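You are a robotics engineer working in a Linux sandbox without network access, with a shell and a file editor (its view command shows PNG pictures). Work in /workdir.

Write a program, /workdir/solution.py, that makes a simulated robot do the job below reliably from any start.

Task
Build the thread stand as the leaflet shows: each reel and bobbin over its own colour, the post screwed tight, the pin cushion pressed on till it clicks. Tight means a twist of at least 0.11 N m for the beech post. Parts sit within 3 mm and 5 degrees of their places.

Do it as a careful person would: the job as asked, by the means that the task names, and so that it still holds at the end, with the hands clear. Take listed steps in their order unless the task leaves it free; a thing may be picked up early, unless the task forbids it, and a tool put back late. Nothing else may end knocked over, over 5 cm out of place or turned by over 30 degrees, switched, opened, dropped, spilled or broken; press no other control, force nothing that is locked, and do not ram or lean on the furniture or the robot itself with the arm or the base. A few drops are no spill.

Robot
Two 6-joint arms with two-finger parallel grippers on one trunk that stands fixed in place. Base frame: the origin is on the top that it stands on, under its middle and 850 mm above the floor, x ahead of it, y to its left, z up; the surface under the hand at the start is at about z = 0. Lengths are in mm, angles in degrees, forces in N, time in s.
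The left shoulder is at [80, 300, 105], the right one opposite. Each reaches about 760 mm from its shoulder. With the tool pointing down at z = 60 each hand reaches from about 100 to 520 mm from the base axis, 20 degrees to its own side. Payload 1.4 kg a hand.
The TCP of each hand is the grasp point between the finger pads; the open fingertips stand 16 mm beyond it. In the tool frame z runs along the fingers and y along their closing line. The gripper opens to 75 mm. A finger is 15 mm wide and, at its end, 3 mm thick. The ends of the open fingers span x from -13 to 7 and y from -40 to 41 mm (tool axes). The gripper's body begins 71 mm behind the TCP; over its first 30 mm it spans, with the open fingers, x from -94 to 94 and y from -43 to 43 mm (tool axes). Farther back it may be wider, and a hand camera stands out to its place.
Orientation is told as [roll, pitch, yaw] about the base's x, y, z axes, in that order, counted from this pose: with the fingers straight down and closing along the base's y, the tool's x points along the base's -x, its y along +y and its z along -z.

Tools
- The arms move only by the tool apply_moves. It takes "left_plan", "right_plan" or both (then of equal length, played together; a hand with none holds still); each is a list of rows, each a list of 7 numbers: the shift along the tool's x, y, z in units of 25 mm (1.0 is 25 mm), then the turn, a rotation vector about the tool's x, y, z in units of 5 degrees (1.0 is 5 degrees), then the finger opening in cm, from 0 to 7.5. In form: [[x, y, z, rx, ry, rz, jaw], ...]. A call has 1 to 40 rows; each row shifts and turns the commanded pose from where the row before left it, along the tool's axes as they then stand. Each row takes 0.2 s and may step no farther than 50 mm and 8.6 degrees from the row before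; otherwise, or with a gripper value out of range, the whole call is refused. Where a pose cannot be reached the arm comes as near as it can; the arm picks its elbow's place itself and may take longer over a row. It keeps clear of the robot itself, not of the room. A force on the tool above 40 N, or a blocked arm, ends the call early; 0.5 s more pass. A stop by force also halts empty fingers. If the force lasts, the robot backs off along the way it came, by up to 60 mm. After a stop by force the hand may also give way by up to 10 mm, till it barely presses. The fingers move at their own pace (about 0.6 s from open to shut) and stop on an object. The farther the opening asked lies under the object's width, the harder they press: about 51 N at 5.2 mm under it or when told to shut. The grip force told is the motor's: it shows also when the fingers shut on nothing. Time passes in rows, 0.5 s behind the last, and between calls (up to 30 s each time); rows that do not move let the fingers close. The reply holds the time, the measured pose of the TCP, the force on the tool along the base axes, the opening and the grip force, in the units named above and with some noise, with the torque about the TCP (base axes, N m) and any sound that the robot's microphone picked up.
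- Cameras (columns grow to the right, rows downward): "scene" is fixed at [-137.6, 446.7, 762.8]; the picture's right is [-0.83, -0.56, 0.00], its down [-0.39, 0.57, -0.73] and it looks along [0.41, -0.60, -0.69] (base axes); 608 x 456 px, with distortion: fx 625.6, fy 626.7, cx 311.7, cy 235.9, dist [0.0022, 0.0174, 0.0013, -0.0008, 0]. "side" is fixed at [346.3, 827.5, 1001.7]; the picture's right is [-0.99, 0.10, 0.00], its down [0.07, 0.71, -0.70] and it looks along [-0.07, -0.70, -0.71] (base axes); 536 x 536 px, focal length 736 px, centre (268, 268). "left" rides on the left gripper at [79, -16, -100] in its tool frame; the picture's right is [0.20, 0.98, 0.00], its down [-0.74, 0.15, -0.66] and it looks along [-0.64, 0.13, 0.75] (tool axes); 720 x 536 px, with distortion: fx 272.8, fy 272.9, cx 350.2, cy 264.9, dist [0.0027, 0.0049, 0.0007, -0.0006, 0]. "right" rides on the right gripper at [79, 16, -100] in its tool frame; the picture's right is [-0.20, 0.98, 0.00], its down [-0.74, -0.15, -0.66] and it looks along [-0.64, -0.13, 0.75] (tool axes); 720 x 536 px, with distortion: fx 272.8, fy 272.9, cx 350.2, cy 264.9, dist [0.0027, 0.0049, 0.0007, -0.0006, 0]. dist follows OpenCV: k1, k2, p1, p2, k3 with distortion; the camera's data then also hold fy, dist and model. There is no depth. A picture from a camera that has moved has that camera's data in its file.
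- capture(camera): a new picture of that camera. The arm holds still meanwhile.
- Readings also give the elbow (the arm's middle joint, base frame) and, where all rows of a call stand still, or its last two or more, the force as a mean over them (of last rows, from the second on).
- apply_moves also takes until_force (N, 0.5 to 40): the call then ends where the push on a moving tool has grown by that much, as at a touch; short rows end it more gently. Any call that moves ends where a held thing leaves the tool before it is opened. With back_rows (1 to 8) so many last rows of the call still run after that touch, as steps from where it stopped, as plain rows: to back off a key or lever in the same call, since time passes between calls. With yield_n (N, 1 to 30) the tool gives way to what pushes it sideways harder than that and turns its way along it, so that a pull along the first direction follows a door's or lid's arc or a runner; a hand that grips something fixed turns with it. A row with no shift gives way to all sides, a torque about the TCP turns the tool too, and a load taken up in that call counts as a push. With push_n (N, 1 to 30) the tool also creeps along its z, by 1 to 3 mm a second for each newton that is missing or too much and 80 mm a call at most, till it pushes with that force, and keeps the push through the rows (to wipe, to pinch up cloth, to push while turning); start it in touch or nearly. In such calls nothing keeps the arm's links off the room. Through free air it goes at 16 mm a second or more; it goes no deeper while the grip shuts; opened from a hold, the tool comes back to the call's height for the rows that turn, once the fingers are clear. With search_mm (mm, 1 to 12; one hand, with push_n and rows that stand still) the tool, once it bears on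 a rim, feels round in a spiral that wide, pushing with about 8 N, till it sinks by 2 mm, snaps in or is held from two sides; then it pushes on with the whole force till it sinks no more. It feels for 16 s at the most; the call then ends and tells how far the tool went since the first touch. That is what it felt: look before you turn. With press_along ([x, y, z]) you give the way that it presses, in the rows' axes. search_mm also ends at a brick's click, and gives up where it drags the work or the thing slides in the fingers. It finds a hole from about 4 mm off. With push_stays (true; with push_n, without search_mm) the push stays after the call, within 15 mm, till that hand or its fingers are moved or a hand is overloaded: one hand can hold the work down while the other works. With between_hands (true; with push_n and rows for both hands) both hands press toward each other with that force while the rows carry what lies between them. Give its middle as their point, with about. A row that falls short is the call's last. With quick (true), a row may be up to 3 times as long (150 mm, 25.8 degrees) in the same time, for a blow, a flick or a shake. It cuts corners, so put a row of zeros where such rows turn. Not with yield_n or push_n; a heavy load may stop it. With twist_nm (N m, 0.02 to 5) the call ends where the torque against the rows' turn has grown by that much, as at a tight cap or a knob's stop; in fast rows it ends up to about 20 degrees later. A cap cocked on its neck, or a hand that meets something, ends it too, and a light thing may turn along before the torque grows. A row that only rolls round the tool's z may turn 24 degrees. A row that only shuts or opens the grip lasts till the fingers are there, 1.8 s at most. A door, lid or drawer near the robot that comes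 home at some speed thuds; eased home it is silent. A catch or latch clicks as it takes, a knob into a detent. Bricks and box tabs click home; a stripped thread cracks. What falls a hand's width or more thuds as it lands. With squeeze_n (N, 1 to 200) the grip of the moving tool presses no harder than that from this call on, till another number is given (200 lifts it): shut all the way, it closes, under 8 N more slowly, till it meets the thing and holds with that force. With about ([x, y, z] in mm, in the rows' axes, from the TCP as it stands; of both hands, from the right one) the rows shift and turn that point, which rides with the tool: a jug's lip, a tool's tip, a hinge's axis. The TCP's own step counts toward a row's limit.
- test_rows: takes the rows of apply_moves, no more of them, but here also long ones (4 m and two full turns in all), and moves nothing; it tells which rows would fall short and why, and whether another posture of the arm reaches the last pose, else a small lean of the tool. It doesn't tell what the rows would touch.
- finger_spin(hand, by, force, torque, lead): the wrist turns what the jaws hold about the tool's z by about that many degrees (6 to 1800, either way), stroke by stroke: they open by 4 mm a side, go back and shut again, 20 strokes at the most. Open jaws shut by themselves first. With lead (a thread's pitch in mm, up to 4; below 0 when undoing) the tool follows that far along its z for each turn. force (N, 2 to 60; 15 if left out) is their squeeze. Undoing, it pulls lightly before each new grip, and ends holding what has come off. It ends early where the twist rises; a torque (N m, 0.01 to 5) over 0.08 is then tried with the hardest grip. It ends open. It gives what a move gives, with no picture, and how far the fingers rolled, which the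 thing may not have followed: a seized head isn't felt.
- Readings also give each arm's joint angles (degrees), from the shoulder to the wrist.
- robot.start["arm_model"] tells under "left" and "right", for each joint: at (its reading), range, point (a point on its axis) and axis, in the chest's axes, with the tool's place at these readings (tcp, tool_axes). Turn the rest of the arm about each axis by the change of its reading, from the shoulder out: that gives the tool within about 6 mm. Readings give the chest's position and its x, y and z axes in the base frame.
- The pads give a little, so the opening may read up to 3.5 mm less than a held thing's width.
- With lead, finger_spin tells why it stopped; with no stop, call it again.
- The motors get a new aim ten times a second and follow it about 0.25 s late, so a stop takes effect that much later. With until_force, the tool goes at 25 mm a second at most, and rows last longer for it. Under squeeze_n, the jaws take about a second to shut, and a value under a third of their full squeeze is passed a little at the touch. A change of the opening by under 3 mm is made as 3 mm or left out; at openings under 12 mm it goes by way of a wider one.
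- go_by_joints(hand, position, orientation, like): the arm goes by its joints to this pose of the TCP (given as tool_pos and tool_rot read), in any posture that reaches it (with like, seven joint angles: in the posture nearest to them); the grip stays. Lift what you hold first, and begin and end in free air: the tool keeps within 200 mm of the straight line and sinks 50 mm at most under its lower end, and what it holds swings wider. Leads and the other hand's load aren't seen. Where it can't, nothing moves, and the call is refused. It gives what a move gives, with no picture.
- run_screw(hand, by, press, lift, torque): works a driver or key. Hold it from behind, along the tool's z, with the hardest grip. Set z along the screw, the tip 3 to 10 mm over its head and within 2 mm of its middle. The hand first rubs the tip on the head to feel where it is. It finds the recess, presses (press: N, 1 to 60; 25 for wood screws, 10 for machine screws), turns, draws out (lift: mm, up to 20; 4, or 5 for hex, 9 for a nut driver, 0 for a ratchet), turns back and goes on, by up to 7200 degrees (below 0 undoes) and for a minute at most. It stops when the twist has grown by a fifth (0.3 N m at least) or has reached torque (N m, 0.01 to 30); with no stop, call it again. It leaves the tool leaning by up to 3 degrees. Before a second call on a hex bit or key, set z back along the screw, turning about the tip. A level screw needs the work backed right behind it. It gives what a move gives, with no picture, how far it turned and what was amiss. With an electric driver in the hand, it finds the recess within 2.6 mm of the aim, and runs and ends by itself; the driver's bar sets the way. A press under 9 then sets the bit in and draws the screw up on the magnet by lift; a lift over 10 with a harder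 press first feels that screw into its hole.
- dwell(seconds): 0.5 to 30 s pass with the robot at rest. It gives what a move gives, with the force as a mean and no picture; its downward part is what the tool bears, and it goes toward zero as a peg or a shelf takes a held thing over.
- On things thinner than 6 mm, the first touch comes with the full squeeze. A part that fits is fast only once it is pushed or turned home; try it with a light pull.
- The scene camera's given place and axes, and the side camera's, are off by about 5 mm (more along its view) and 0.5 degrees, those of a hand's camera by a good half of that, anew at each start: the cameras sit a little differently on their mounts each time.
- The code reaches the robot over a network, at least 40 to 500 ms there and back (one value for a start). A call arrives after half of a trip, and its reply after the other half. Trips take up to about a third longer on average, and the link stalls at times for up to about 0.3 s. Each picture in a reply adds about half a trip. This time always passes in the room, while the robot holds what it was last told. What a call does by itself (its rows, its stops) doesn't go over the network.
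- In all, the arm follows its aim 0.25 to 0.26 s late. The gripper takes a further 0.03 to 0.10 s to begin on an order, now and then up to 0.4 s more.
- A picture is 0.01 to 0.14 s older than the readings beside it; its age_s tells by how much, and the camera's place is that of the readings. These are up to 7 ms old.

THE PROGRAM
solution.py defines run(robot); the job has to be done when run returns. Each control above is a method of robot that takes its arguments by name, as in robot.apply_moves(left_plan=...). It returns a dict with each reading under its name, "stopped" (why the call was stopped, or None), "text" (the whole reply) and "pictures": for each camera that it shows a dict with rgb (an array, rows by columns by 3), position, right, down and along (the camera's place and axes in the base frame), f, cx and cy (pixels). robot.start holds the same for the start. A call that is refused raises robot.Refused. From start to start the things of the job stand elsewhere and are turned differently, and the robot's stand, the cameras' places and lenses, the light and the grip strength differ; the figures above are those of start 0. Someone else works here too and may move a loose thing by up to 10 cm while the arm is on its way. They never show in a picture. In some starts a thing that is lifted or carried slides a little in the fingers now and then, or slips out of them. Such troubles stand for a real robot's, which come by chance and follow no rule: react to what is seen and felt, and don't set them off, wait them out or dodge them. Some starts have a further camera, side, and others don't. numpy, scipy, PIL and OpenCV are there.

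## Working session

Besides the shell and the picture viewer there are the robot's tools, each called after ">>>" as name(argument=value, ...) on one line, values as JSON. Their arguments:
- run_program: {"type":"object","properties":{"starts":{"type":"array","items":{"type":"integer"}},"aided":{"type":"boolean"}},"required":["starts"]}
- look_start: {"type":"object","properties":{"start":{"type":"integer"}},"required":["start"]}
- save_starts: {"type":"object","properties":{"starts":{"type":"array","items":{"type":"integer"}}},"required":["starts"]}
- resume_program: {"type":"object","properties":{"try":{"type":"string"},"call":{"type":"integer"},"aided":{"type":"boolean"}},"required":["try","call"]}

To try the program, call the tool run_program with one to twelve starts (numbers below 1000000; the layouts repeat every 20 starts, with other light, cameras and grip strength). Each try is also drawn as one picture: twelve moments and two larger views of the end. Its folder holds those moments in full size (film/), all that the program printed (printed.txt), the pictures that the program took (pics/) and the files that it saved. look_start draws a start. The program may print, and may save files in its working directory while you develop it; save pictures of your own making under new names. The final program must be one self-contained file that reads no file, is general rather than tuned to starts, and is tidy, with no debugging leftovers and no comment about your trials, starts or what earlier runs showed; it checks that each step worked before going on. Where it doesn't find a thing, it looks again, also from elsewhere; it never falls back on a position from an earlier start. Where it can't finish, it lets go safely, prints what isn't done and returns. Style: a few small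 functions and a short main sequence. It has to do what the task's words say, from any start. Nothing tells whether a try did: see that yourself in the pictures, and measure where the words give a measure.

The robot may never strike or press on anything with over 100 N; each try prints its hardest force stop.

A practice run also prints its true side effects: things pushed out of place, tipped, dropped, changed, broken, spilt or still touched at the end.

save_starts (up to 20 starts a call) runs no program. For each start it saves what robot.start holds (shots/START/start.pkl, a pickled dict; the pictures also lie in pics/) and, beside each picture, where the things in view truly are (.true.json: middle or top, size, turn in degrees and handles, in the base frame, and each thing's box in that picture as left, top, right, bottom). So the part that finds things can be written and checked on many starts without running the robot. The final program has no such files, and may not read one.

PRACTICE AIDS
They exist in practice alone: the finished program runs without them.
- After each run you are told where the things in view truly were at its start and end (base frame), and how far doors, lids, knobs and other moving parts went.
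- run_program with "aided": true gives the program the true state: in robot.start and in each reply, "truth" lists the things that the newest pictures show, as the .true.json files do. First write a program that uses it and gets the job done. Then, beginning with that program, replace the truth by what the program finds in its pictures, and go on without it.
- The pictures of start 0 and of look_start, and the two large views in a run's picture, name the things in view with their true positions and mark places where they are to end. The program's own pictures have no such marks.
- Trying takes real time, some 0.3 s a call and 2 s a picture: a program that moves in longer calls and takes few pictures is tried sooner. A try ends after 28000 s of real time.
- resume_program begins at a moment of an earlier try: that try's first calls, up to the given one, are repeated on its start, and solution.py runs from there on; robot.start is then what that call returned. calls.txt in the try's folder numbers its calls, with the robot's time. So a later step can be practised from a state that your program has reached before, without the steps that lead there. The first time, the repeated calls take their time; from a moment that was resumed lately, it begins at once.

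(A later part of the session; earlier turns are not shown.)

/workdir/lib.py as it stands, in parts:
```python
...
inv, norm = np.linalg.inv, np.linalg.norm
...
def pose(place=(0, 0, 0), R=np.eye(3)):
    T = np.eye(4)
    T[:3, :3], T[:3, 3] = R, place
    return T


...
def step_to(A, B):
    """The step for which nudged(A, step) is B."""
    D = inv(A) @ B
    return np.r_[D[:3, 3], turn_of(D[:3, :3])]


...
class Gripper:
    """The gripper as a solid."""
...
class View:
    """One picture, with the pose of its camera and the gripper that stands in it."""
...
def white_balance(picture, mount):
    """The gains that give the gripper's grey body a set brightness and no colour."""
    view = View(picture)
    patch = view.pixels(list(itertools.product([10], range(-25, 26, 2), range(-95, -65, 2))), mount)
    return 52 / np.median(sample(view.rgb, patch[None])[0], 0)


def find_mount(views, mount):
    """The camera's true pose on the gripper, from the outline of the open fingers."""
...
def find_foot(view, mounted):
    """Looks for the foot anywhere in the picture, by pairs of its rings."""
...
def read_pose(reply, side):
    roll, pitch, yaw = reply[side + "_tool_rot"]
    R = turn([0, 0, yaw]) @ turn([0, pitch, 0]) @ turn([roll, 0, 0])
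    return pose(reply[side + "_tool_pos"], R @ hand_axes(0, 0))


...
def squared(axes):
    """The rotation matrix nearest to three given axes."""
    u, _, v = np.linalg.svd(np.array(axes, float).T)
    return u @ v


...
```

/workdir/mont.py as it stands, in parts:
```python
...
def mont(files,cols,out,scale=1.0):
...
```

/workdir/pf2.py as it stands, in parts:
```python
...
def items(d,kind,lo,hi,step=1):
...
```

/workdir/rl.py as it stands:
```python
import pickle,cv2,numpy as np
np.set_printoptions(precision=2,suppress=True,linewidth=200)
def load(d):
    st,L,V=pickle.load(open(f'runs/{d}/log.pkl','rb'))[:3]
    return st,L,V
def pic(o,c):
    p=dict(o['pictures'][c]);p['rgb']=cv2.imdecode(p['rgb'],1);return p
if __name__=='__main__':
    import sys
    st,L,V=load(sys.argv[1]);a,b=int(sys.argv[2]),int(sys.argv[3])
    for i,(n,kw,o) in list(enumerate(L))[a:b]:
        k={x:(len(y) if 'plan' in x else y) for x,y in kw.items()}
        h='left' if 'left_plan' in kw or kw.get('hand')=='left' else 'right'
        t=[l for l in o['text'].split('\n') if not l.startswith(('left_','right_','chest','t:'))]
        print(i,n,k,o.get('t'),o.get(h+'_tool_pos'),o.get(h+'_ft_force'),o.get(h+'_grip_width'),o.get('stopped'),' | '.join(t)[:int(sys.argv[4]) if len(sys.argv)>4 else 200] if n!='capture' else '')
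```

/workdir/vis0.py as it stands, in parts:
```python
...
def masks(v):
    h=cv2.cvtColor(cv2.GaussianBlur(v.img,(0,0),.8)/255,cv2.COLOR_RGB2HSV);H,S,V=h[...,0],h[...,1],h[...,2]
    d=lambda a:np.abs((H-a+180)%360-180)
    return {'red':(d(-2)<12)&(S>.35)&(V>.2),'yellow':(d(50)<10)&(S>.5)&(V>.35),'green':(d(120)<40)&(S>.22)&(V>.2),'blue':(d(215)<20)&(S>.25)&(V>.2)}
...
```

>>> run_program(starts=[120,141,162,183,204,225,246,267,288,309,330,351])

```text
start 120: the program ran to its end; ended at 973 s after 606 calls; force stops 0; side effects: none; picture: runs/033_start120/film.png
truly, at the start (base frame, mm): stone stand foot middle [298.0, -52.0, 21.0], turned -88.0 degrees; brass spindle middle [345.0, 232.0, 53.0], turned -90.0 degrees; red cotton reel middle [335.0, -300.0, 25.0], turned -90.0 degrees; red machine bobbin middle [265.0, -250.0, 10.0], turned -90.0 degrees; brass spindle middle [345.0, 187.0, 53.0], turned -90.0 degrees; blue cotton reel middle [335.0, -198.0, 25.0], turned -90.0 degrees; blue machine bobbin middle [265.0, -352.0, 10.0], turned -90.0 degrees; brass spindle middle [345.0, 143.0, 53.0], turned -90.0 degrees; yellow cotton reel middle [335.0, -352.0, 25.0], turned -90.0 degrees; yellow machine bobbin middle [265.0, -199.0, 10.0], turned -90.0 degrees; brass spindle middle [345.0, 97.0, 53.0], turned -90.0 degrees; green cotton reel middle [335.0, -249.0, 25.0], turned -90.0 degrees; green machine bobbin middle [265.0, -301.0, 10.0], turned -90.0 degrees; beech post middle [268.0, 210.0, 58.0], turned -90.0 degrees; purple pin cushion middle [268.0, 125.0, 22.0], turned -90.0 degrees; reel tray middle [300.0, -275.0, 6.0], turned -90.0 degrees
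truly, at the end (base frame, mm): stone stand foot middle [298.0, -52.0, 21.0], turned -88.0 degrees; brass spindle middle [248.0, -6.0, 54.0], turned -143.0 degrees; red cotton reel middle [247.0, -6.0, 57.0], turned -54.0 degrees; red machine bobbin middle [248.0, -6.0, 84.0], turned -49.0 degrees; brass spindle middle [252.0, -102.0, 54.0], turned -126.0 degrees; blue cotton reel middle [251.0, -102.0, 57.0], turned -62.0 degrees; blue machine bobbin middle [252.0, -102.0, 84.0], turned -20.0 degrees; brass spindle middle [344.0, -2.0, 54.0], turned -107.0 degrees; yellow cotton reel middle [345.0, -2.0, 57.0], turned 7.0 degrees; yellow machine bobbin middle [344.0, -2.0, 84.0], turned -69.0 degrees; brass spindle middle [348.0, -98.0, 54.0], turned -98.0 degrees; green cotton reel middle [347.0, -98.0, 57.0], turned -98.0 degrees; green machine bobbin middle [348.0, -98.0, 84.0], turned -40.0 degrees; beech post middle [298.0, -52.0, 83.0], turned -123.0 degrees; purple pin cushion middle [298.0, -52.0, 143.0], turned -84.0 degrees; reel tray middle [300.0, -275.0, 6.0], turned -90.0 degrees
The thread stand is built.

start 141: the program ran to its end; ended at 1064 s after 619 calls; force stops 0; side effects: none; picture: runs/033_start141/film.png
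truly, at the start (base frame, mm): stone stand foot middle [304.0, -59.0, 21.0], turned -94.0 degrees; brass spindle middle [345.0, 232.0, 53.0], turned -90.0 degrees; red cotton reel middle [330.0, -302.0, 25.0], turned -89.0 degrees; red machine bobbin middle [259.0, -252.0, 10.0], turned -89.0 degrees; brass spindle middle [345.0, 187.0, 53.0], turned -90.0 degrees; blue cotton reel middle [328.0, -200.0, 25.0], turned -89.0 degrees; blue machine bobbin middle [261.0, -354.0, 10.0], turned -89.0 degrees; brass spindle middle [345.0, 143.0, 53.0], turned -90.0 degrees; yellow cotton reel middle [331.0, -353.0, 25.0], turned -89.0 degrees; yellow machine bobbin middle [258.0, -201.0, 10.0], turned -89.0 degrees; brass spindle middle [345.0, 97.0, 53.0], turned -90.0 degrees; green cotton reel middle [329.0, -251.0, 25.0], turned -89.0 degrees; green machine bobbin middle [260.0, -303.0, 10.0], turned -89.0 degrees; beech post middle [268.0, 210.0, 58.0], turned -90.0 degrees; purple pin cushion middle [268.0, 125.0, 22.0], turned -90.0 degrees; reel tray middle [295.0, -277.0, 6.0], turned -89.0 degrees
truly, at the end (base frame, mm): stone stand foot middle [304.0, -59.0, 21.0], turned -94.0 degrees; brass spindle middle [260.0, -7.0, 54.0], turned -140.0 degrees; red cotton reel middle [259.0, -8.0, 57.0], turned -57.0 degrees; red machine bobbin middle [260.0, -7.0, 84.0], turned -49.0 degrees; brass spindle middle [252.0, -103.0, 54.0], turned -139.0 degrees; blue cotton reel middle [252.0, -104.0, 57.0], turned -64.0 degrees; blue machine bobbin middle [252.0, -103.0, 84.0], turned -26.0 degrees; brass spindle middle [356.0, -15.0, 54.0], turned -109.0 degrees; yellow cotton reel middle [355.0, -15.0, 57.0], turned 39.0 degrees; yellow machine bobbin middle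 [356.0, -15.0, 84.0], turned -70.0 degrees; brass spindle middle [348.0, -111.0, 54.0], turned -93.0 degrees; green cotton reel middle [348.0, -111.0, 57.0], turned -112.0 degrees; green machine bobbin middle [348.0, -111.0, 84.0], turned -42.0 degrees; beech post middle [304.0, -59.0, 83.0], turned -125.0 degrees; purple pin cushion middle [304.0, -59.0, 143.0], turned -98.0 degrees; reel tray middle [295.0, -277.0, 6.0], turned -89.0 degrees
The thread stand is built.

start 162: the program ran to its end; ended at 960 s after 613 calls; force stops 0; side effects: none; picture: runs/033_start162/film.png
truly, at the start (base frame, mm): stone stand foot middle [304.0, -64.0, 21.0], turned -85.0 degrees; brass spindle middle [345.0, 232.0, 53.0], turned -90.0 degrees; red cotton reel middle [335.0, -300.0, 25.0], turned -90.0 degrees; red machine bobbin middle [265.0, -250.0, 10.0], turned -90.0 degrees; brass spindle middle [345.0, 187.0, 53.0], turned -90.0 degrees; blue cotton reel middle [335.0, -198.0, 25.0], turned -90.0 degrees; blue machine bobbin middle [265.0, -352.0, 10.0], turned -90.0 degrees; brass spindle middle [345.0, 143.0, 53.0], turned -90.0 degrees; yellow cotton reel middle [335.0, -352.0, 25.0], turned -90.0 degrees; yellow machine bobbin middle [265.0, -199.0, 10.0], turned -90.0 degrees; brass spindle middle [345.0, 97.0, 53.0], turned -90.0 degrees; green cotton reel middle [335.0, -249.0, 25.0], turned -90.0 degrees; green machine bobbin middle [265.0, -301.0, 10.0], turned -90.0 degrees; beech post middle [268.0, 210.0, 58.0], turned -90.0 degrees; purple pin cushion middle [268.0, 125.0, 22.0], turned -90.0 degrees; reel tray middle [300.0, -275.0, 6.0], turned -90.0 degrees
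truly, at the end (base frame, mm): stone stand foot middle [304.0, -64.0, 21.0], turned -85.0 degrees; brass spindle middle [252.0, -21.0, 54.0], turned -176.0 degrees; red cotton reel middle [252.0, -22.0, 57.0], turned -51.0 degrees; red machine bobbin middle [252.0, -21.0, 84.0], turned -51.0 degrees; brass spindle middle [261.0, -116.0, 54.0], turned -124.0 degrees; blue cotton reel middle [260.0, -117.0, 57.0], turned -71.0 degrees; blue machine bobbin middle [261.0, -116.0, 84.0], turned -31.0 degrees; brass spindle middle [348.0, -12.0, 54.0], turned -106.0 degrees; yellow cotton reel middle [347.0, -12.0, 57.0], turned -49.0 degrees; yellow machine bobbin middle [348.0, -12.0, 84.0], turned -71.0 degrees; brass spindle middle [356.0, -107.0, 54.0], turned -98.0 degrees; green cotton reel middle [356.0, -108.0, 57.0], turned -104.0 degrees; green machine bobbin middle [356.0, -107.0, 84.0], turned -59.0 degrees; beech post middle [304.0, -64.0, 83.0], turned -123.0 degrees; purple pin cushion middle [304.0, -64.0, 143.0], turned -98.0 degrees; reel tray middle [300.0, -275.0, 6.0], turned -90.0 degrees
The thread stand is built.

start 183: the program ran to its end; ended at 96 s after 70 calls; force stops 0; side effects: none; picture: runs/033_start183/film.png
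truly, at the start (base frame, mm): stone stand foot middle [299.0, -69.0, 21.0], turned -93.0 degrees; brass spindle middle [345.0, 232.0, 53.0], turned -90.0 degrees; red cotton reel middle [335.0, -300.0, 25.0], turned -90.0 degrees; red machine bobbin middle [265.0, -250.0, 10.0], turned -90.0 degrees; brass spindle middle [345.0, 187.0, 53.0], turned -90.0 degrees; blue cotton reel middle [335.0, -198.0, 25.0], turned -90.0 degrees; blue machine bobbin middle [265.0, -352.0, 10.0], turned -90.0 degrees; brass spindle middle [345.0, 143.0, 53.0], turned -90.0 degrees; yellow cotton reel middle [335.0, -352.0, 25.0], turned -90.0 degrees; yellow machine bobbin middle [265.0, -199.0, 10.0], turned -90.0 degrees; brass spindle middle [345.0, 97.0, 53.0], turned -90.0 degrees; green cotton reel middle [335.0, -249.0, 25.0], turned -90.0 degrees; green machine bobbin middle [265.0, -301.0, 10.0], turned -90.0 degrees; beech post middle [268.0, 210.0, 58.0], turned -90.0 degrees; purple pin cushion middle [268.0, 125.0, 22.0], turned -90.0 degrees; reel tray middle [300.0, -275.0, 6.0], turned -90.0 degrees
truly, at the end (base frame, mm): stone stand foot middle [299.0, -69.0, 21.0], turned -93.0 degrees; brass spindle middle [345.0, 232.0, 53.0], turned -90.0 degrees; red cotton reel middle [335.0, -300.0, 25.0], turned -90.0 degrees; red machine bobbin middle [265.0, -250.0, 10.0], turned -90.0 degrees; brass spindle middle [345.0, 187.0, 53.0], turned -90.0 degrees; blue cotton reel middle [335.0, -198.0, 25.0], turned -90.0 degrees; blue machine bobbin middle [265.0, -352.0, 10.0], turned -90.0 degrees; brass spindle middle [345.0, 143.0, 53.0], turned -90.0 degrees; yellow cotton reel middle [335.0, -352.0, 25.0], turned -90.0 degrees; yellow machine bobbin middle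 [265.0, -199.0, 10.0], turned -90.0 degrees; brass spindle middle [345.0, 97.0, 53.0], turned -90.0 degrees; green cotton reel middle [335.0, -249.0, 25.0], turned -90.0 degrees; green machine bobbin middle [265.0, -301.0, 10.0], turned -90.0 degrees; beech post middle [268.0, 210.0, 58.0], turned -90.0 degrees; purple pin cushion middle [268.0, 125.0, 22.0], turned -90.0 degrees; reel tray middle [300.0, -275.0, 6.0], turned -90.0 degrees
survey: the foot is not to be seen
survey: the foot is not to be seen
survey: the foot is not to be seen
survey: the foot is not to be seen
survey: the foot is not to be seen
Not done: wood post, brass spindle over the green ring, brass spindle over the yellow ring, brass spindle over the blue ring, brass spindle over the red ring, green reel over the green ring, yellow reel over the yellow ring, blue reel over the blue ring, red reel over the red ring, green bobbin over the green ring, yellow bobbin over the yellow ring, blue bobbin over the blue ring, red bobbin over the red ring, purple cushion

start 204: the program ran to its end; ended at 1028 s after 460 calls; force stops 0; side effects: none; picture: runs/033_start204/film.png
truly, at the start (base frame, mm): stone stand foot middle [310.0, -146.0, 21.0], turned -88.0 degrees; brass spindle middle [337.0, 138.0, 53.0], turned -88.0 degrees; red cotton reel middle [335.0, -400.0, 25.0], turned -90.0 degrees; red machine bobbin middle [265.0, -350.0, 10.0], turned -90.0 degrees; brass spindle middle [338.0, 93.0, 53.0], turned -88.0 degrees; blue cotton reel middle [335.0, -298.0, 25.0], turned -90.0 degrees; blue machine bobbin middle [265.0, -452.0, 10.0], turned -90.0 degrees; brass spindle middle [340.0, 48.0, 53.0], turned -88.0 degrees; yellow cotton reel middle [335.0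, -452.0, 25.0], turned -90.0 degrees; yellow machine bobbin middle [265.0, -299.0, 10.0], turned -90.0 degrees; brass spindle middle [341.0, 3.0, 53.0], turned -88.0 degrees; green cotton reel middle [335.0, -349.0, 25.0], turned -90.0 degrees; green machine bobbin middle [265.0, -401.0, 10.0], turned -90.0 degrees; beech post middle [261.0, 114.0, 58.0], turned -88.0 degrees; purple pin cushion middle [263.0, 29.0, 22.0], turned -88.0 degrees; spindle tray middle [294.0, 70.0, 13.0], turned -88.0 degrees
truly, at the end (base frame, mm): stone stand foot middle [310.0, -146.0, 21.0], turned -88.0 degrees; brass spindle middle [265.0, -48.0, 6.0], turned -75.0 degrees; red cotton reel middle [335.0, -400.0, 25.0], turned -90.0 degrees; red machine bobbin middle [265.0, -350.0, 10.0], turned -90.0 degrees; brass spindle middle [264.0, -196.0, 54.0], turned -104.0 degrees; blue cotton reel middle [335.0, -298.0, 25.0], turned -90.0 degrees; blue machine bobbin middle [265.0, -452.0, 10.0], turned -90.0 degrees; brass spindle middle [356.0, -96.0, 54.0], turned -154.0 degrees; yellow cotton reel middle [335.0, -452.0, 25.0], turned -90.0 degrees; yellow machine bobbin middle [265.0, -299.0, 10.0], turned -90.0 degrees; brass spindle middle [360.0, -192.0, 54.0], turned -98.0 degrees; green cotton reel middle [335.0, -349.0, 25.0], turned -90.0 degrees; green machine bobbin middle [265.0, -401.0, 10.0], turned -90.0 degrees; beech post middle [310.0, -146.0, 83.0], turned -119.0 degrees; purple pin cushion middle [264.0, 29.0, 22.0], turned -88.0 degrees; reel tray middle [300.0, -375.0, 6.0], turned -90.0 degrees
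brass spindle over the red ring: it does not sit on its seat
brass spindle over the red ring: the brass spindle is not where it was
brass spindle over the red ring: the brass spindle is not where it was
brass spindle over the red ring: the brass spindle is not where it was
brass spindle over the red ring: the brass spindle is not where it was
Not done: brass spindle over the red ring, green reel over the green ring, yellow reel over the yellow ring, blue reel over the blue ring, red reel over the red ring, green bobbin over the green ring, yellow bobbin over the yellow ring, blue bobbin over the blue ring, red bobbin over the red ring, purple cushion

start 225: the program ran to its end; ended at 983 s after 654 calls; force stops 0; side effects: none; picture: runs/033_start225/film.png
truly, at the start (base frame, mm): stone stand foot middle [300.0, -73.0, 21.0], turned -87.0 degrees; brass spindle middle [345.0, 232.0, 53.0], turned -90.0 degrees; red cotton reel middle [335.0, -300.0, 25.0], turned -90.0 degrees; red machine bobbin middle [265.0, -250.0, 10.0], turned -90.0 degrees; brass spindle middle [345.0, 187.0, 53.0], turned -90.0 degrees; blue cotton reel middle [335.0, -198.0, 25.0], turned -90.0 degrees; blue machine bobbin middle [265.0, -352.0, 10.0], turned -90.0 degrees; brass spindle middle [345.0, 143.0, 53.0], turned -90.0 degrees; yellow cotton reel middle [335.0, -352.0, 25.0], turned -90.0 degrees; yellow machine bobbin middle [265.0, -199.0, 10.0], turned -90.0 degrees; brass spindle middle [345.0, 97.0, 53.0], turned -90.0 degrees; green cotton reel middle [335.0, -249.0, 25.0], turned -90.0 degrees; green machine bobbin middle [265.0, -301.0, 10.0], turned -90.0 degrees; beech post middle [268.0, 210.0, 58.0], turned -90.0 degrees; purple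 pin cushion middle [268.0, 125.0, 22.0], turned -90.0 degrees; reel tray middle [300.0, -275.0, 6.0], turned -90.0 degrees
truly, at the end (base frame, mm): stone stand foot middle [300.0, -73.0, 21.0], turned -87.0 degrees; brass spindle middle [249.0, -27.0, 54.0], turned -140.0 degrees; red cotton reel middle [249.0, -28.0, 57.0], turned -47.0 degrees; red machine bobbin middle [249.0, -27.0, 84.0], turned -51.0 degrees; brass spindle middle [254.0, -123.0, 54.0], turned -123.0 degrees; blue cotton reel middle [253.0, -124.0, 57.0], turned -67.0 degrees; blue machine bobbin middle [254.0, -123.0, 84.0], turned -26.0 degrees; brass spindle middle [345.0, -23.0, 54.0], turned -111.0 degrees; yellow cotton reel middle [346.0, -23.0, 57.0], turned -31.0 degrees; yellow machine bobbin middle [345.0, -23.0, 84.0], turned -69.0 degrees; brass spindle middle [350.0, -119.0, 54.0], turned -96.0 degrees; green cotton reel middle [349.0, -119.0, 57.0], turned -102.0 degrees; green machine bobbin middle [350.0, -119.0, 84.0], turned -57.0 degrees; beech post middle [300.0, -73.0, 83.0], turned -124.0 degrees; purple pin cushion middle [300.0, -73.0, 143.0], turned -110.0 degrees; reel tray middle [300.0, -275.0, 6.0], turned -90.0 degrees
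The thread stand is built.

start 246: the program ran to its end; ended at 1116 s after 692 calls; force stops 0; side effects: none; picture: runs/033_start246/film.png
truly, at the start (base frame, mm): stone stand foot middle [302.0, -69.0, 21.0], turned -85.0 degrees; brass spindle middle [345.0, 232.0, 53.0], turned -90.0 degrees; red cotton reel middle [335.0, -300.0, 25.0], turned -90.0 degrees; red machine bobbin middle [265.0, -250.0, 10.0], turned -90.0 degrees; brass spindle middle [345.0, 187.0, 53.0], turned -90.0 degrees; blue cotton reel middle [335.0, -198.0, 25.0], turned -90.0 degrees; blue machine bobbin middle [265.0, -352.0, 10.0], turned -90.0 degrees; brass spindle middle [345.0, 143.0, 53.0], turned -90.0 degrees; yellow cotton reel middle [335.0, -352.0, 25.0], turned -90.0 degrees; yellow machine bobbin middle [265.0, -199.0, 10.0], turned -90.0 degrees; brass spindle middle [345.0, 97.0, 53.0], turned -90.0 degrees; green cotton reel middle [335.0, -249.0, 25.0], turned -90.0 degrees; green machine bobbin middle [265.0, -301.0, 10.0], turned -90.0 degrees; beech post middle [268.0, 210.0, 58.0], turned -90.0 degrees; purple pin cushion middle [268.0, 125.0, 22.0], turned -90.0 degrees; reel tray middle [300.0, -275.0, 6.0], turned -90.0 degrees
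truly, at the end (base frame, mm): stone stand foot middle [302.0, -69.0, 21.0], turned -85.0 degrees; brass spindle middle [249.0, -26.0, 54.0], turned -173.0 degrees; red cotton reel middle [249.0, -26.0, 57.0], turned -95.0 degrees; red machine bobbin middle [249.0, -26.0, 84.0], turned -48.0 degrees; brass spindle middle [258.0, -122.0, 54.0], turned -130.0 degrees; blue cotton reel middle [258.0, -122.0, 57.0], turned -68.0 degrees; blue machine bobbin middle [258.0, -122.0, 84.0], turned -32.0 degrees; brass spindle middle [345.0, -18.0, 54.0], turned -109.0 degrees; yellow cotton reel middle [344.0, -18.0, 57.0], turned -33.0 degrees; yellow machine bobbin middle [345.0, -18.0, 84.0], turned -70.0 degrees; brass spindle middle [354.0, -113.0, 54.0], turned -98.0 degrees; green cotton reel middle [354.0, -113.0, 57.0], turned -100.0 degrees; green machine bobbin middle [354.0, -113.0, 84.0], turned -56.0 degrees; beech post middle [302.0, -69.0, 83.0], turned -124.0 degrees; purple pin cushion middle [302.0, -69.0, 143.0], turned -110.0 degrees; reel tray middle [300.0, -275.0, 6.0], turned -90.0 degrees
red reel over the red ring: the red reel is not where it was
The thread stand is built.

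start 267: the program ran to its end; ended at 920 s after 614 calls; force stops 0; side effects: none; picture: runs/033_start267/film.png
truly, at the start (base frame, mm): stone stand foot middle [307.0, -63.0, 21.0], turned -86.0 degrees; brass spindle middle [345.0, 232.0, 53.0], turned -90.0 degrees; red cotton reel middle [335.0, -300.0, 25.0], turned -90.0 degrees; red machine bobbin middle [265.0, -250.0, 10.0], turned -90.0 degrees; brass spindle middle [345.0, 187.0, 53.0], turned -90.0 degrees; blue cotton reel middle [335.0, -198.0, 25.0], turned -90.0 degrees; blue machine bobbin middle [265.0, -352.0, 10.0], turned -90.0 degrees; brass spindle middle [345.0, 143.0, 53.0], turned -90.0 degrees; yellow cotton reel middle [335.0, -352.0, 25.0], turned -90.0 degrees; yellow machine bobbin middle [265.0, -199.0, 10.0], turned -90.0 degrees; brass spindle middle [345.0, 97.0, 53.0], turned -90.0 degrees; green cotton reel middle [335.0, -249.0, 25.0], turned -90.0 degrees; green machine bobbin middle [265.0, -301.0, 10.0], turned -90.0 degrees; beech post middle [268.0, 210.0, 58.0], turned -90.0 degrees; purple pin cushion middle [268.0, 125.0, 22.0], turned -90.0 degrees; reel tray middle [300.0, -275.0, 6.0], turned -90.0 degrees
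truly, at the end (base frame, mm): stone stand foot middle [307.0, -63.0, 21.0], turned -86.0 degrees; brass spindle middle [255.0, -20.0, 54.0], turned -137.0 degrees; red cotton reel middle [255.0, -21.0, 57.0], turned -46.0 degrees; red machine bobbin middle [255.0, -20.0, 84.0], turned -50.0 degrees; brass spindle middle [263.0, -116.0, 54.0], turned -124.0 degrees; blue cotton reel middle [262.0, -116.0, 57.0], turned -68.0 degrees; blue machine bobbin middle [263.0, -116.0, 84.0], turned -29.0 degrees; brass spindle middle [351.0, -12.0, 54.0], turned -104.0 degrees; yellow cotton reel middle [350.0, -12.0, 57.0], turned -32.0 degrees; yellow machine bobbin middle [351.0, -12.0, 84.0], turned -70.0 degrees; brass spindle middle [359.0, -108.0, 54.0], turned -97.0 degrees; green cotton reel middle [358.0, -108.0, 57.0], turned -101.0 degrees; green machine bobbin middle [359.0, -108.0, 84.0], turned -56.0 degrees; beech post middle [307.0, -63.0, 83.0], turned -123.0 degrees; purple pin cushion middle [307.0, -63.0, 143.0], turned -109.0 degrees; reel tray middle [300.0, -274.0, 6.0], turned -90.0 degrees
The thread stand is built.

start 288: the program ran to its end; ended at 1793 s after 827 calls; force stops 0; side effects: none; picture: runs/033_start288/film.png
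truly, at the start (base frame, mm): stone stand foot middle [297.0, -51.0, 21.0], turned -83.0 degrees; brass spindle middle [345.0, 232.0, 53.0], turned -90.0 degrees; red cotton reel middle [335.0, -300.0, 25.0], turned -90.0 degrees; red machine bobbin middle [265.0, -250.0, 10.0], turned -90.0 degrees; brass spindle middle [345.0, 187.0, 53.0], turned -90.0 degrees; blue cotton reel middle [335.0, -198.0, 25.0], turned -90.0 degrees; blue machine bobbin middle [265.0, -352.0, 10.0], turned -90.0 degrees; brass spindle middle [345.0, 143.0, 53.0], turned -90.0 degrees; yellow cotton reel middle [335.0, -352.0, 25.0], turned -90.0 degrees; yellow machine bobbin middle [265.0, -199.0, 10.0], turned -90.0 degrees; brass spindle middle [345.0, 97.0, 53.0], turned -90.0 degrees; green cotton reel middle [335.0, -249.0, 25.0], turned -90.0 degrees; green machine bobbin middle [265.0, -301.0, 10.0], turned -90.0 degrees; beech post middle [268.0, 210.0, 58.0], turned -90.0 degrees; purple pin cushion middle [268.0, 125.0, 22.0], turned -90.0 degrees; reel tray middle [300.0, -275.0, 6.0], turned -90.0 degrees
truly, at the end (base frame, mm): stone stand foot middle [348.0, -42.0, 21.0], turned -83.0 degrees; brass spindle middle [294.0, -1.0, 54.0], turned -130.0 degrees; red cotton reel middle [294.0, -1.0, 57.0], turned -48.0 degrees; red machine bobbin middle [294.0, -1.0, 84.0], turned -52.0 degrees; brass spindle middle [307.0, -96.0, 54.0], turned -157.0 degrees; blue cotton reel middle [308.0, -96.0, 57.0], turned -71.0 degrees; blue machine bobbin middle [307.0, -96.0, 84.0], turned -30.0 degrees; brass spindle middle [389.0, 12.0, 54.0], turned -97.0 degrees; yellow cotton reel middle [389.0, 12.0, 57.0], turned -117.0 degrees; yellow machine bobbin middle [389.0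, 12.0, 84.0], turned -71.0 degrees; brass spindle middle [402.0, -84.0, 54.0], turned -98.0 degrees; green cotton reel middle [402.0, -84.0, 57.0], turned -102.0 degrees; green machine bobbin middle [402.0, -84.0, 84.0], turned -56.0 degrees; beech post middle [348.0, -42.0, 83.0], turned -115.0 degrees; purple pin cushion middle [268.0, 125.0, 22.0], turned -90.0 degrees; reel tray middle [300.0, -275.0, 6.0], turned -90.0 degrees
survey: the views of the foot disagree
purple cushion: the purple cushion is not where it was
purple cushion: the purple cushion is not where it was
purple cushion: the purple cushion is not where it was
purple cushion: the purple cushion is not where it was
purple cushion: the purple cushion is not where it was
Not done: purple cushion

start 309: the program ran to its end; ended at 1044 s after 610 calls; force stops 0; side effects: none; picture: runs/033_start309/film.png
truly, at the start (base frame, mm): stone stand foot middle [309.0, -51.0, 21.0], turned -86.0 degrees; brass spindle middle [345.0, 232.0, 53.0], turned -90.0 degrees; red cotton reel middle [335.0, -300.0, 25.0], turned -90.0 degrees; red machine bobbin middle [265.0, -250.0, 10.0], turned -90.0 degrees; brass spindle middle [345.0, 187.0, 53.0], turned -90.0 degrees; blue cotton reel middle [335.0, -198.0, 25.0], turned -90.0 degrees; blue machine bobbin middle [265.0, -352.0, 10.0], turned -90.0 degrees; brass spindle middle [345.0, 143.0, 53.0], turned -90.0 degrees; yellow cotton reel middle [335.0, -352.0, 25.0], turned -90.0 degrees; yellow machine bobbin middle [265.0, -199.0, 10.0], turned -90.0 degrees; brass spindle middle [345.0, 97.0, 53.0], turned -90.0 degrees; green cotton reel middle [335.0, -249.0, 25.0], turned -90.0 degrees; green machine bobbin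 middle [265.0, -301.0, 10.0], turned -90.0 degrees; beech post middle [268.0, 210.0, 58.0], turned -90.0 degrees; purple pin cushion middle [268.0, 125.0, 22.0], turned -90.0 degrees; reel tray middle [300.0, -275.0, 6.0], turned -90.0 degrees
truly, at the end (base frame, mm): stone stand foot middle [309.0, -51.0, 21.0], turned -86.0 degrees; brass spindle middle [258.0, -6.0, 54.0], turned -140.0 degrees; red cotton reel middle [257.0, -7.0, 57.0], turned -49.0 degrees; red machine bobbin middle [258.0, -6.0, 84.0], turned -53.0 degrees; brass spindle middle [264.0, -102.0, 54.0], turned -133.0 degrees; blue cotton reel middle [263.0, -103.0, 57.0], turned -66.0 degrees; blue machine bobbin middle [264.0, -102.0, 84.0], turned -30.0 degrees; brass spindle middle [354.0, 0.0, 54.0], turned -109.0 degrees; yellow cotton reel middle [354.0, -1.0, 57.0], turned -21.0 degrees; yellow machine bobbin middle [354.0, 0.0, 84.0], turned -69.0 degrees; brass spindle middle [360.0, -96.0, 54.0], turned -95.0 degrees; green cotton reel middle [359.0, -96.0, 57.0], turned -100.0 degrees; green machine bobbin middle [360.0, -96.0, 84.0], turned -56.0 degrees; beech post middle [309.0, -51.0, 83.0], turned -122.0 degrees; purple pin cushion middle [309.0, -51.0, 143.0], turned -97.0 degrees; reel tray middle [300.0, -275.0, 6.0], turned -90.0 degrees
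The thread stand is built.

start 330: the program ran to its end; ended at 1116 s after 622 calls; force stops 0; side effects: none; picture: runs/033_start330/film.png
truly, at the start (base frame, mm): stone stand foot middle [303.0, -118.0, 21.0], turned -96.0 degrees; brass spindle middle [345.0, 182.0, 53.0], turned -90.0 degrees; red cotton reel middle [335.0, -350.0, 25.0], turned -90.0 degrees; red machine bobbin middle [265.0, -300.0, 10.0], turned -90.0 degrees; brass spindle middle [345.0, 137.0, 53.0], turned -90.0 degrees; blue cotton reel middle [335.0, -248.0, 25.0], turned -90.0 degrees; blue machine bobbin middle [265.0, -402.0, 10.0], turned -90.0 degrees; brass spindle middle [345.0, 93.0, 53.0], turned -90.0 degrees; yellow cotton reel middle [335.0, -402.0, 25.0], turned -90.0 degrees; yellow machine bobbin middle [265.0, -249.0, 10.0], turned -90.0 degrees; brass spindle middle [345.0, 47.0, 53.0], turned -90.0 degrees; green cotton reel middle [335.0, -299.0, 25.0], turned -90.0 degrees; green machine bobbin middle [265.0, -351.0, 10.0], turned -90.0 degrees; beech post middle [268.0, 160.0, 58.0], turned -90.0 degrees; purple pin cushion middle [268.0, 75.0, 22.0], turned -90.0 degrees; reel tray middle [300.0, -325.0, 6.0], turned -90.0 degrees
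truly, at the end (base frame, mm): stone stand foot middle [303.0, -118.0, 21.0], turned -96.0 degrees; brass spindle middle [259.0, -66.0, 54.0], turned -131.0 degrees; red cotton reel middle [259.0, -66.0, 57.0], turned -40.0 degrees; red machine bobbin middle [259.0, -66.0, 84.0], turned -41.0 degrees; brass spindle middle [250.0, -161.0, 54.0], turned -102.0 degrees; blue cotton reel middle [250.0, -162.0, 57.0], turned -78.0 degrees; blue machine bobbin middle [250.0, -161.0, 84.0], turned -29.0 degrees; brass spindle middle [355.0, -76.0, 54.0], turned -98.0 degrees; yellow cotton reel middle [355.0, -76.0, 57.0], turned -11.0 degrees; yellow machine bobbin middle [355.0, -76.0, 84.0], turned -72.0 degrees; brass spindle middle [345.0, -171.0, 54.0], turned -107.0 degrees; green cotton reel middle [344.0, -171.0, 57.0], turned -109.0 degrees; green machine bobbin middle [345.0, -171.0, 84.0], turned -51.0 degrees; beech post middle [303.0, -118.0, 83.0], turned -117.0 degrees; purple pin cushion middle [303.0, -118.0, 143.0], turned -114.0 degrees; reel tray middle [300.0, -325.0, 6.0], turned -90.0 degrees
The thread stand is built.

start 351: the program ran to its end; ended at 1075 s after 656 calls; force stops 0; side effects: none; picture: runs/033_start351/film.png
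truly, at the start (base frame, mm): stone stand foot middle [308.0, -70.0, 21.0], turned -87.0 degrees; brass spindle middle [345.0, 232.0, 53.0], turned -90.0 degrees; red cotton reel middle [335.0, -300.0, 25.0], turned -90.0 degrees; red machine bobbin middle [265.0, -250.0, 10.0], turned -90.0 degrees; brass spindle middle [345.0, 187.0, 53.0], turned -90.0 degrees; blue cotton reel middle [335.0, -198.0, 25.0], turned -90.0 degrees; blue machine bobbin middle [265.0, -352.0, 10.0], turned -90.0 degrees; brass spindle middle [345.0, 143.0, 53.0], turned -90.0 degrees; yellow cotton reel middle [335.0, -352.0, 25.0], turned -90.0 degrees; yellow machine bobbin middle [265.0, -199.0, 10.0], turned -90.0 degrees; brass spindle middle [345.0, 97.0, 53.0], turned -90.0 degrees; green cotton reel middle [335.0, -249.0, 25.0], turned -90.0 degrees; green machine bobbin middle [265.0, -301.0, 10.0], turned -90.0 degrees; beech post middle [268.0, 210.0, 58.0], turned -90.0 degrees; purple pin cushion middle [268.0, 125.0, 22.0], turned -90.0 degrees; reel tray middle [300.0, -275.0, 6.0], turned -90.0 degrees
truly, at the end (base frame, mm): stone stand foot middle [308.0, -70.0, 21.0], turned -87.0 degrees; brass spindle middle [258.0, -25.0, 54.0], turned -134.0 degrees; red cotton reel middle [257.0, -26.0, 57.0], turned -50.0 degrees; red machine bobbin middle [258.0, -25.0, 84.0], turned -52.0 degrees; brass spindle middle [262.0, -121.0, 54.0], turned -125.0 degrees; blue cotton reel middle [262.0, -122.0, 57.0], turned -71.0 degrees; blue machine bobbin middle [262.0, -121.0, 84.0], turned -32.0 degrees; brass spindle middle [354.0, -20.0, 54.0], turned -104.0 degrees; yellow cotton reel middle [354.0, -20.0, 57.0], turned -96.0 degrees; yellow machine bobbin middle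 [354.0, -20.0, 84.0], turned -72.0 degrees; brass spindle middle [358.0, -117.0, 54.0], turned -109.0 degrees; green cotton reel middle [358.0, -117.0, 57.0], turned -106.0 degrees; green machine bobbin middle [358.0, -117.0, 84.0], turned -59.0 degrees; beech post middle [308.0, -70.0, 83.0], turned -123.0 degrees; purple pin cushion middle [308.0, -70.0, 143.0], turned -112.0 degrees; reel tray middle [300.0, -275.0, 6.0], turned -90.0 degrees
The thread stand is built.
```

```bash
cd /workdir; ls runs/033_start183/pics | head -12; ls runs/033_start183/pics | wc -l; cat runs/033_start183/pics/$(ls runs/033_start183/pics | grep json | sed -n 6p) | head -c 900; echo; cat mont.py | head -30; cat ov.py
```

```text
000_left.json
000_left.png
000_right.json
000_right.png
000_scene.json
000_scene.png
000_side.json
000_side.png
007_right.json
007_right.png
009_right.json
009_right.png
58
{"position": [252.9, -311.0, 255.3], "right": [-0.3196, 0.9461, 0.0528], "down": [0.5432, 0.1373, 0.8283], "along": [0.7764, 0.2934, -0.5578], "f": 272.8, "cx": 350.2, "cy": 264.9, "fy": 272.9, "dist": [0.0027, 0.0049, 0.0007, -0.0006, 0], "model": "radial", "age_s": 0.038}
import sys,cv2,numpy as np
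def mont(files,cols,out,scale=1.0):
    ims=[cv2.imread(f) if isinstance(f,str) else f for f in files]
    ims=[cv2.resize(i,None,fx=scale,fy=scale,interpolation=cv2.INTER_AREA if scale<1 else cv2.INTER_CUBIC) for i in ims if i is not None]
    h=max(i.shape[0] for i in ims);w=max(i.shape[1] for i in ims)
    rows=(len(ims)+cols-1)//cols
    M=np.zeros((rows*h,cols*w,3),np.uint8)
    for k,i in enumerate(ims):
        M[k//cols*h:k//cols*h+i.shape[0],k%cols*w:k%cols*w+i.shape[1]]=i
    cv2.imwrite(out,M)
if __name__=='__main__':
    mont(sys.argv[4:],int(sys.argv[1]),sys.argv[3],float(sys.argv[2]))
from lib import *
from rl import *
from mont import mont
class Rb: pass
Arm.relax=lambda s:None
def views(d,cal=None):
    st,L,V=load(d);rb=Rb();rb.start=st
    arms={h:Arm(rb,h) if len(st['pictures'])>1 else None for h in('right','left')}
    if cal:
        c=pickle.load(open(f'runs/{d}/cal.pkl','rb'))
        for a,(e,m) in zip(arms.values(),c): a.errors,a.mount=e,m
    out={}
    for i,h,j,w,Tg,Tc,*extra in V:
        v=Lazy(L[i][2]['pictures'][h]);v.arm,v.joints,v.opening=arms[h],j,w;v.truth=L[i][2].get('truth')
        if cal: arms[h].locate(v)
        else: v.gripper=Gripper(Tg,w);v.pose=Tc
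        out[i]=v;v.extra=extra
    return st,arms,out
import functools
@functools.lru_cache(40)
def _full(v):
    p=dict(v.p);p['rgb']=cv2.imdecode(p['rgb'],1);return View(p,v.arm.gains)
class Lazy(View):
    def __init__(s,p):
        s.p=p;s.focal=np.array([p['f'],p.get('fy',p['f'])]);s.centre=np.array([p['cx'],p['cy']]);s.dist=np.array(p.get('dist',np.zeros(5)),float)
    def shows(s,px,margin=6): return ((px>margin)&(px<np.array([720,536])-1-margin)).all(-1)
    def __getattr__(s,n):
        if n.startswith('__') or n=='p': raise AttributeError(n)
        return getattr(_full(s),n)
def crop(v,thing,T=None,k=6,pad=12,draw=True,size=420,others=()):
    old=thing.pose
    if T is not None: thing.pose=T
    o=v.outline(thing,others)
    P=v.pixels(carry(thing.pose,np.array([r[0] for r in thing.outline(v.pose[:3,3])])));thing.pose=old
    c=(P.min(0)+P.max(0))/2;half=(P.max(0)-P.min(0)).max()/2+pad;k=size/2/half
    M=np.array([[-k,0,size/2+k*c[0]],[0,-k,size/2+k*c[1]]])
    im=cv2.warpAffine(v.rgb,M,(size,size),flags=cv2.INTER_CUBIC).clip(0,255).astype(np.uint8)
    if draw:
        for p in o.pixels: cv2.circle(im,tuple((M@np.r_[p,1]).round().astype(int).tolist()),1,(0,255,255),-1)
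    return im
def save(ims,cols,name='v/m1.png'):
    s=ims[0].shape;ims=list(ims)+[np.zeros(s,np.uint8)]*(-len(ims)%cols)
    cv2.imwrite(name,np.vstack([np.hstack(ims[i:i+cols]) for i in range(0,len(ims),cols)])[...,::-1])
def rect(v,T,R,H,k=6,z0=-12):
    eye=carry(inv(T),v.pose[:3,3]);b=np.radians(bearing(eye));d=norm(eye[:2])
    r,z=np.meshgrid(np.arange(-R,R,1/k),np.arange(H,z0,-1/k))
    a=b+np.sign(r)*np.arccos(np.clip(np.abs(r)/d,-1,1))
    P=np.stack([np.abs(r)*np.cos(a),np.abs(r)*np.sin(a),z],-1)
    px=v.pixels(carry(T,P)).astype('f');im=cv2.remap(v.rgb,px[...,0],px[...,1],cv2.INTER_CUBIC).clip(0,255).astype(np.uint8)
    for zz in range(-10,int(H),5):
        y=int((H-zz)*k);im[y,::(3 if zz%10==0 else 8)]=(0,255,255)
        if zz%10==0: cv2.putText(im,str(zz),(0,y-2),0,.4,(0,0,255),1)
    for rr in range(-int(R//5)*5,int(R),5): im[::8,int((rr+R)*k)]=(0,255,255)
    return im
```

View /workdir/runs/033_start183/film.png

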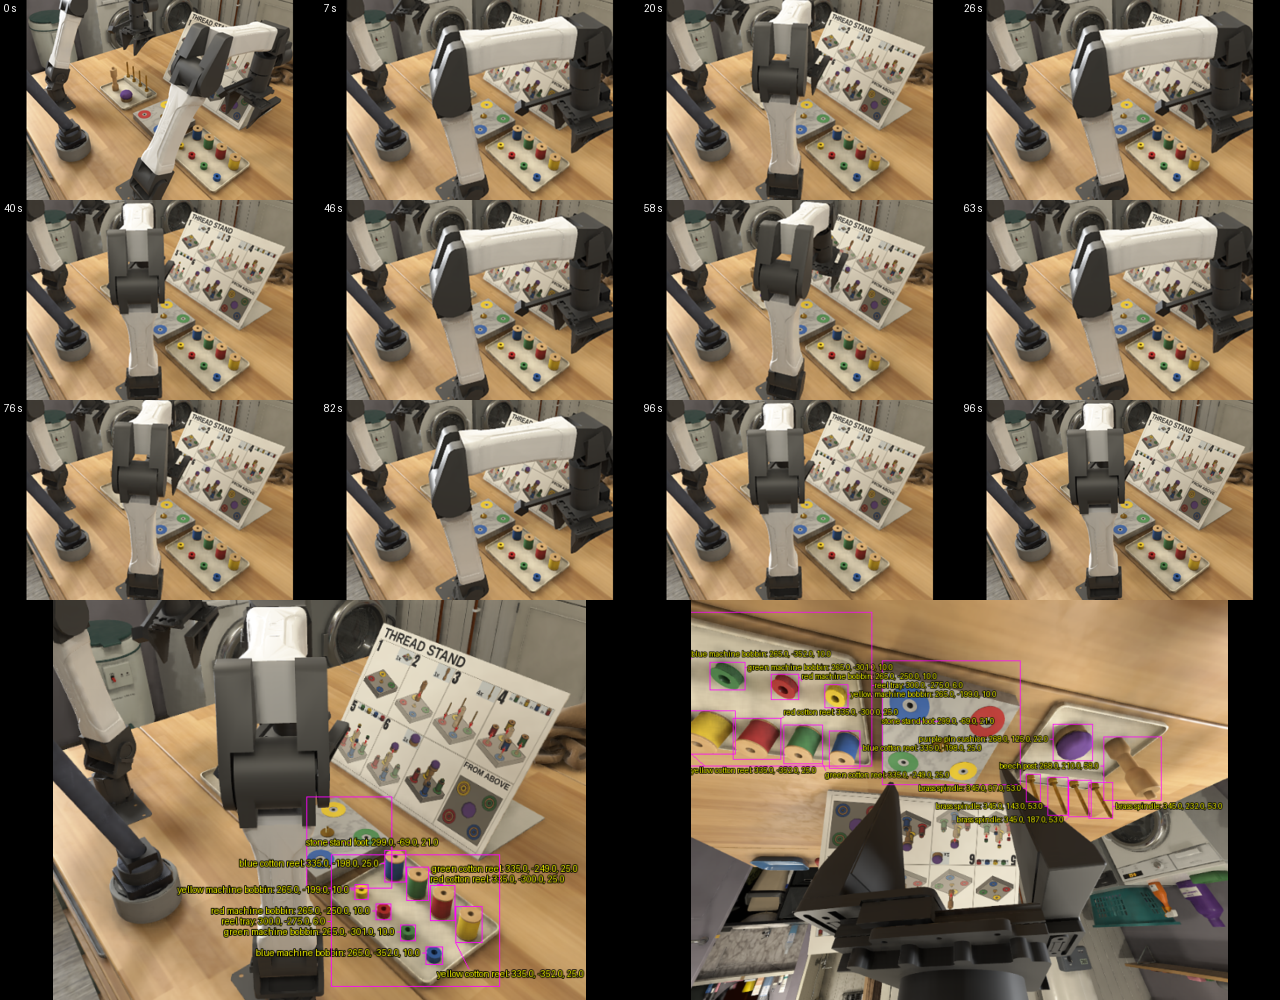

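```bash
cd /workdir && cat > pv.py <<'P'
# views from the pics folder of an unaided try
from lib import *
import json,glob,sys
from mont import mont
np.set_printoptions(precision=2,suppress=True,linewidth=200)
def picture(f):
    p=json.load(open(f[:-4]+'.json'));p['rgb']=cv2.imread(f)[...,::-1].copy();return p
def mount_of(side):
    import pickle;st=pickle.load(open('shots/0/start.pkl','rb'));p=st['pictures'][side]
    return inv(read_pose(st,side))@pose(p['position'],squared([p[k] for k in('right','down','along')]))
def view_of(f,gains=None):
    side='left' if 'left' in f else 'right';M=mount_of(side)
    if gains is None: gains=white_balance(picture(f[:f.rfind('/')]+f'/000_{side}.png'),M)
    p=picture(f);v=View(p,gains);v.gains=gains;v.pose=pose(p['position'],squared([p[k] for k in('right','down','along')]));v.gripper=Gripper(v.pose@inv(M),75);v.opening=75;v.mount=M
    return v
P
cat > t20.py <<'P'
from pv import *
fs=sorted(glob.glob('runs/033_start183/pics/*_right.png'))[:6];ims=[]
V=[view_of(f) for f in fs[1:]]
M=find_mount(V,V[0].mount);print('mount',step_to(V[0].mount,M),V[0].gains)
for v in V:
    v.pose=v.gripper.pose@M
    s=find_foot(v,[]);print(s.score,s.count,None if s.pose is None else s.pose[:3,3])
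for v in V[2:5]:
    ims.append(v.rgb.clip(0,255).astype('u1')[...,::-1])
    m=np.zeros_like(ims[-1])
    for c,b in dict(red=(0,0,255),yellow=(0,255,255),green=(0,255,0),blue=(255,0,0),purple=(255,0,255),wood=(60,110,150)).items(): m[v.masks[c]>0]=b
    ims.append(m)
mont(ims,2,'v/m1.png')
P
python3 t20.py
```

```text
mount [ 4.08 -3.24 -4.08  0.17  0.07  0.02] [0.33 0.35 0.38]
0.0 0 None
0.0 0 None
0.0 0 None
0.0 0 None
0.0 0 None
```

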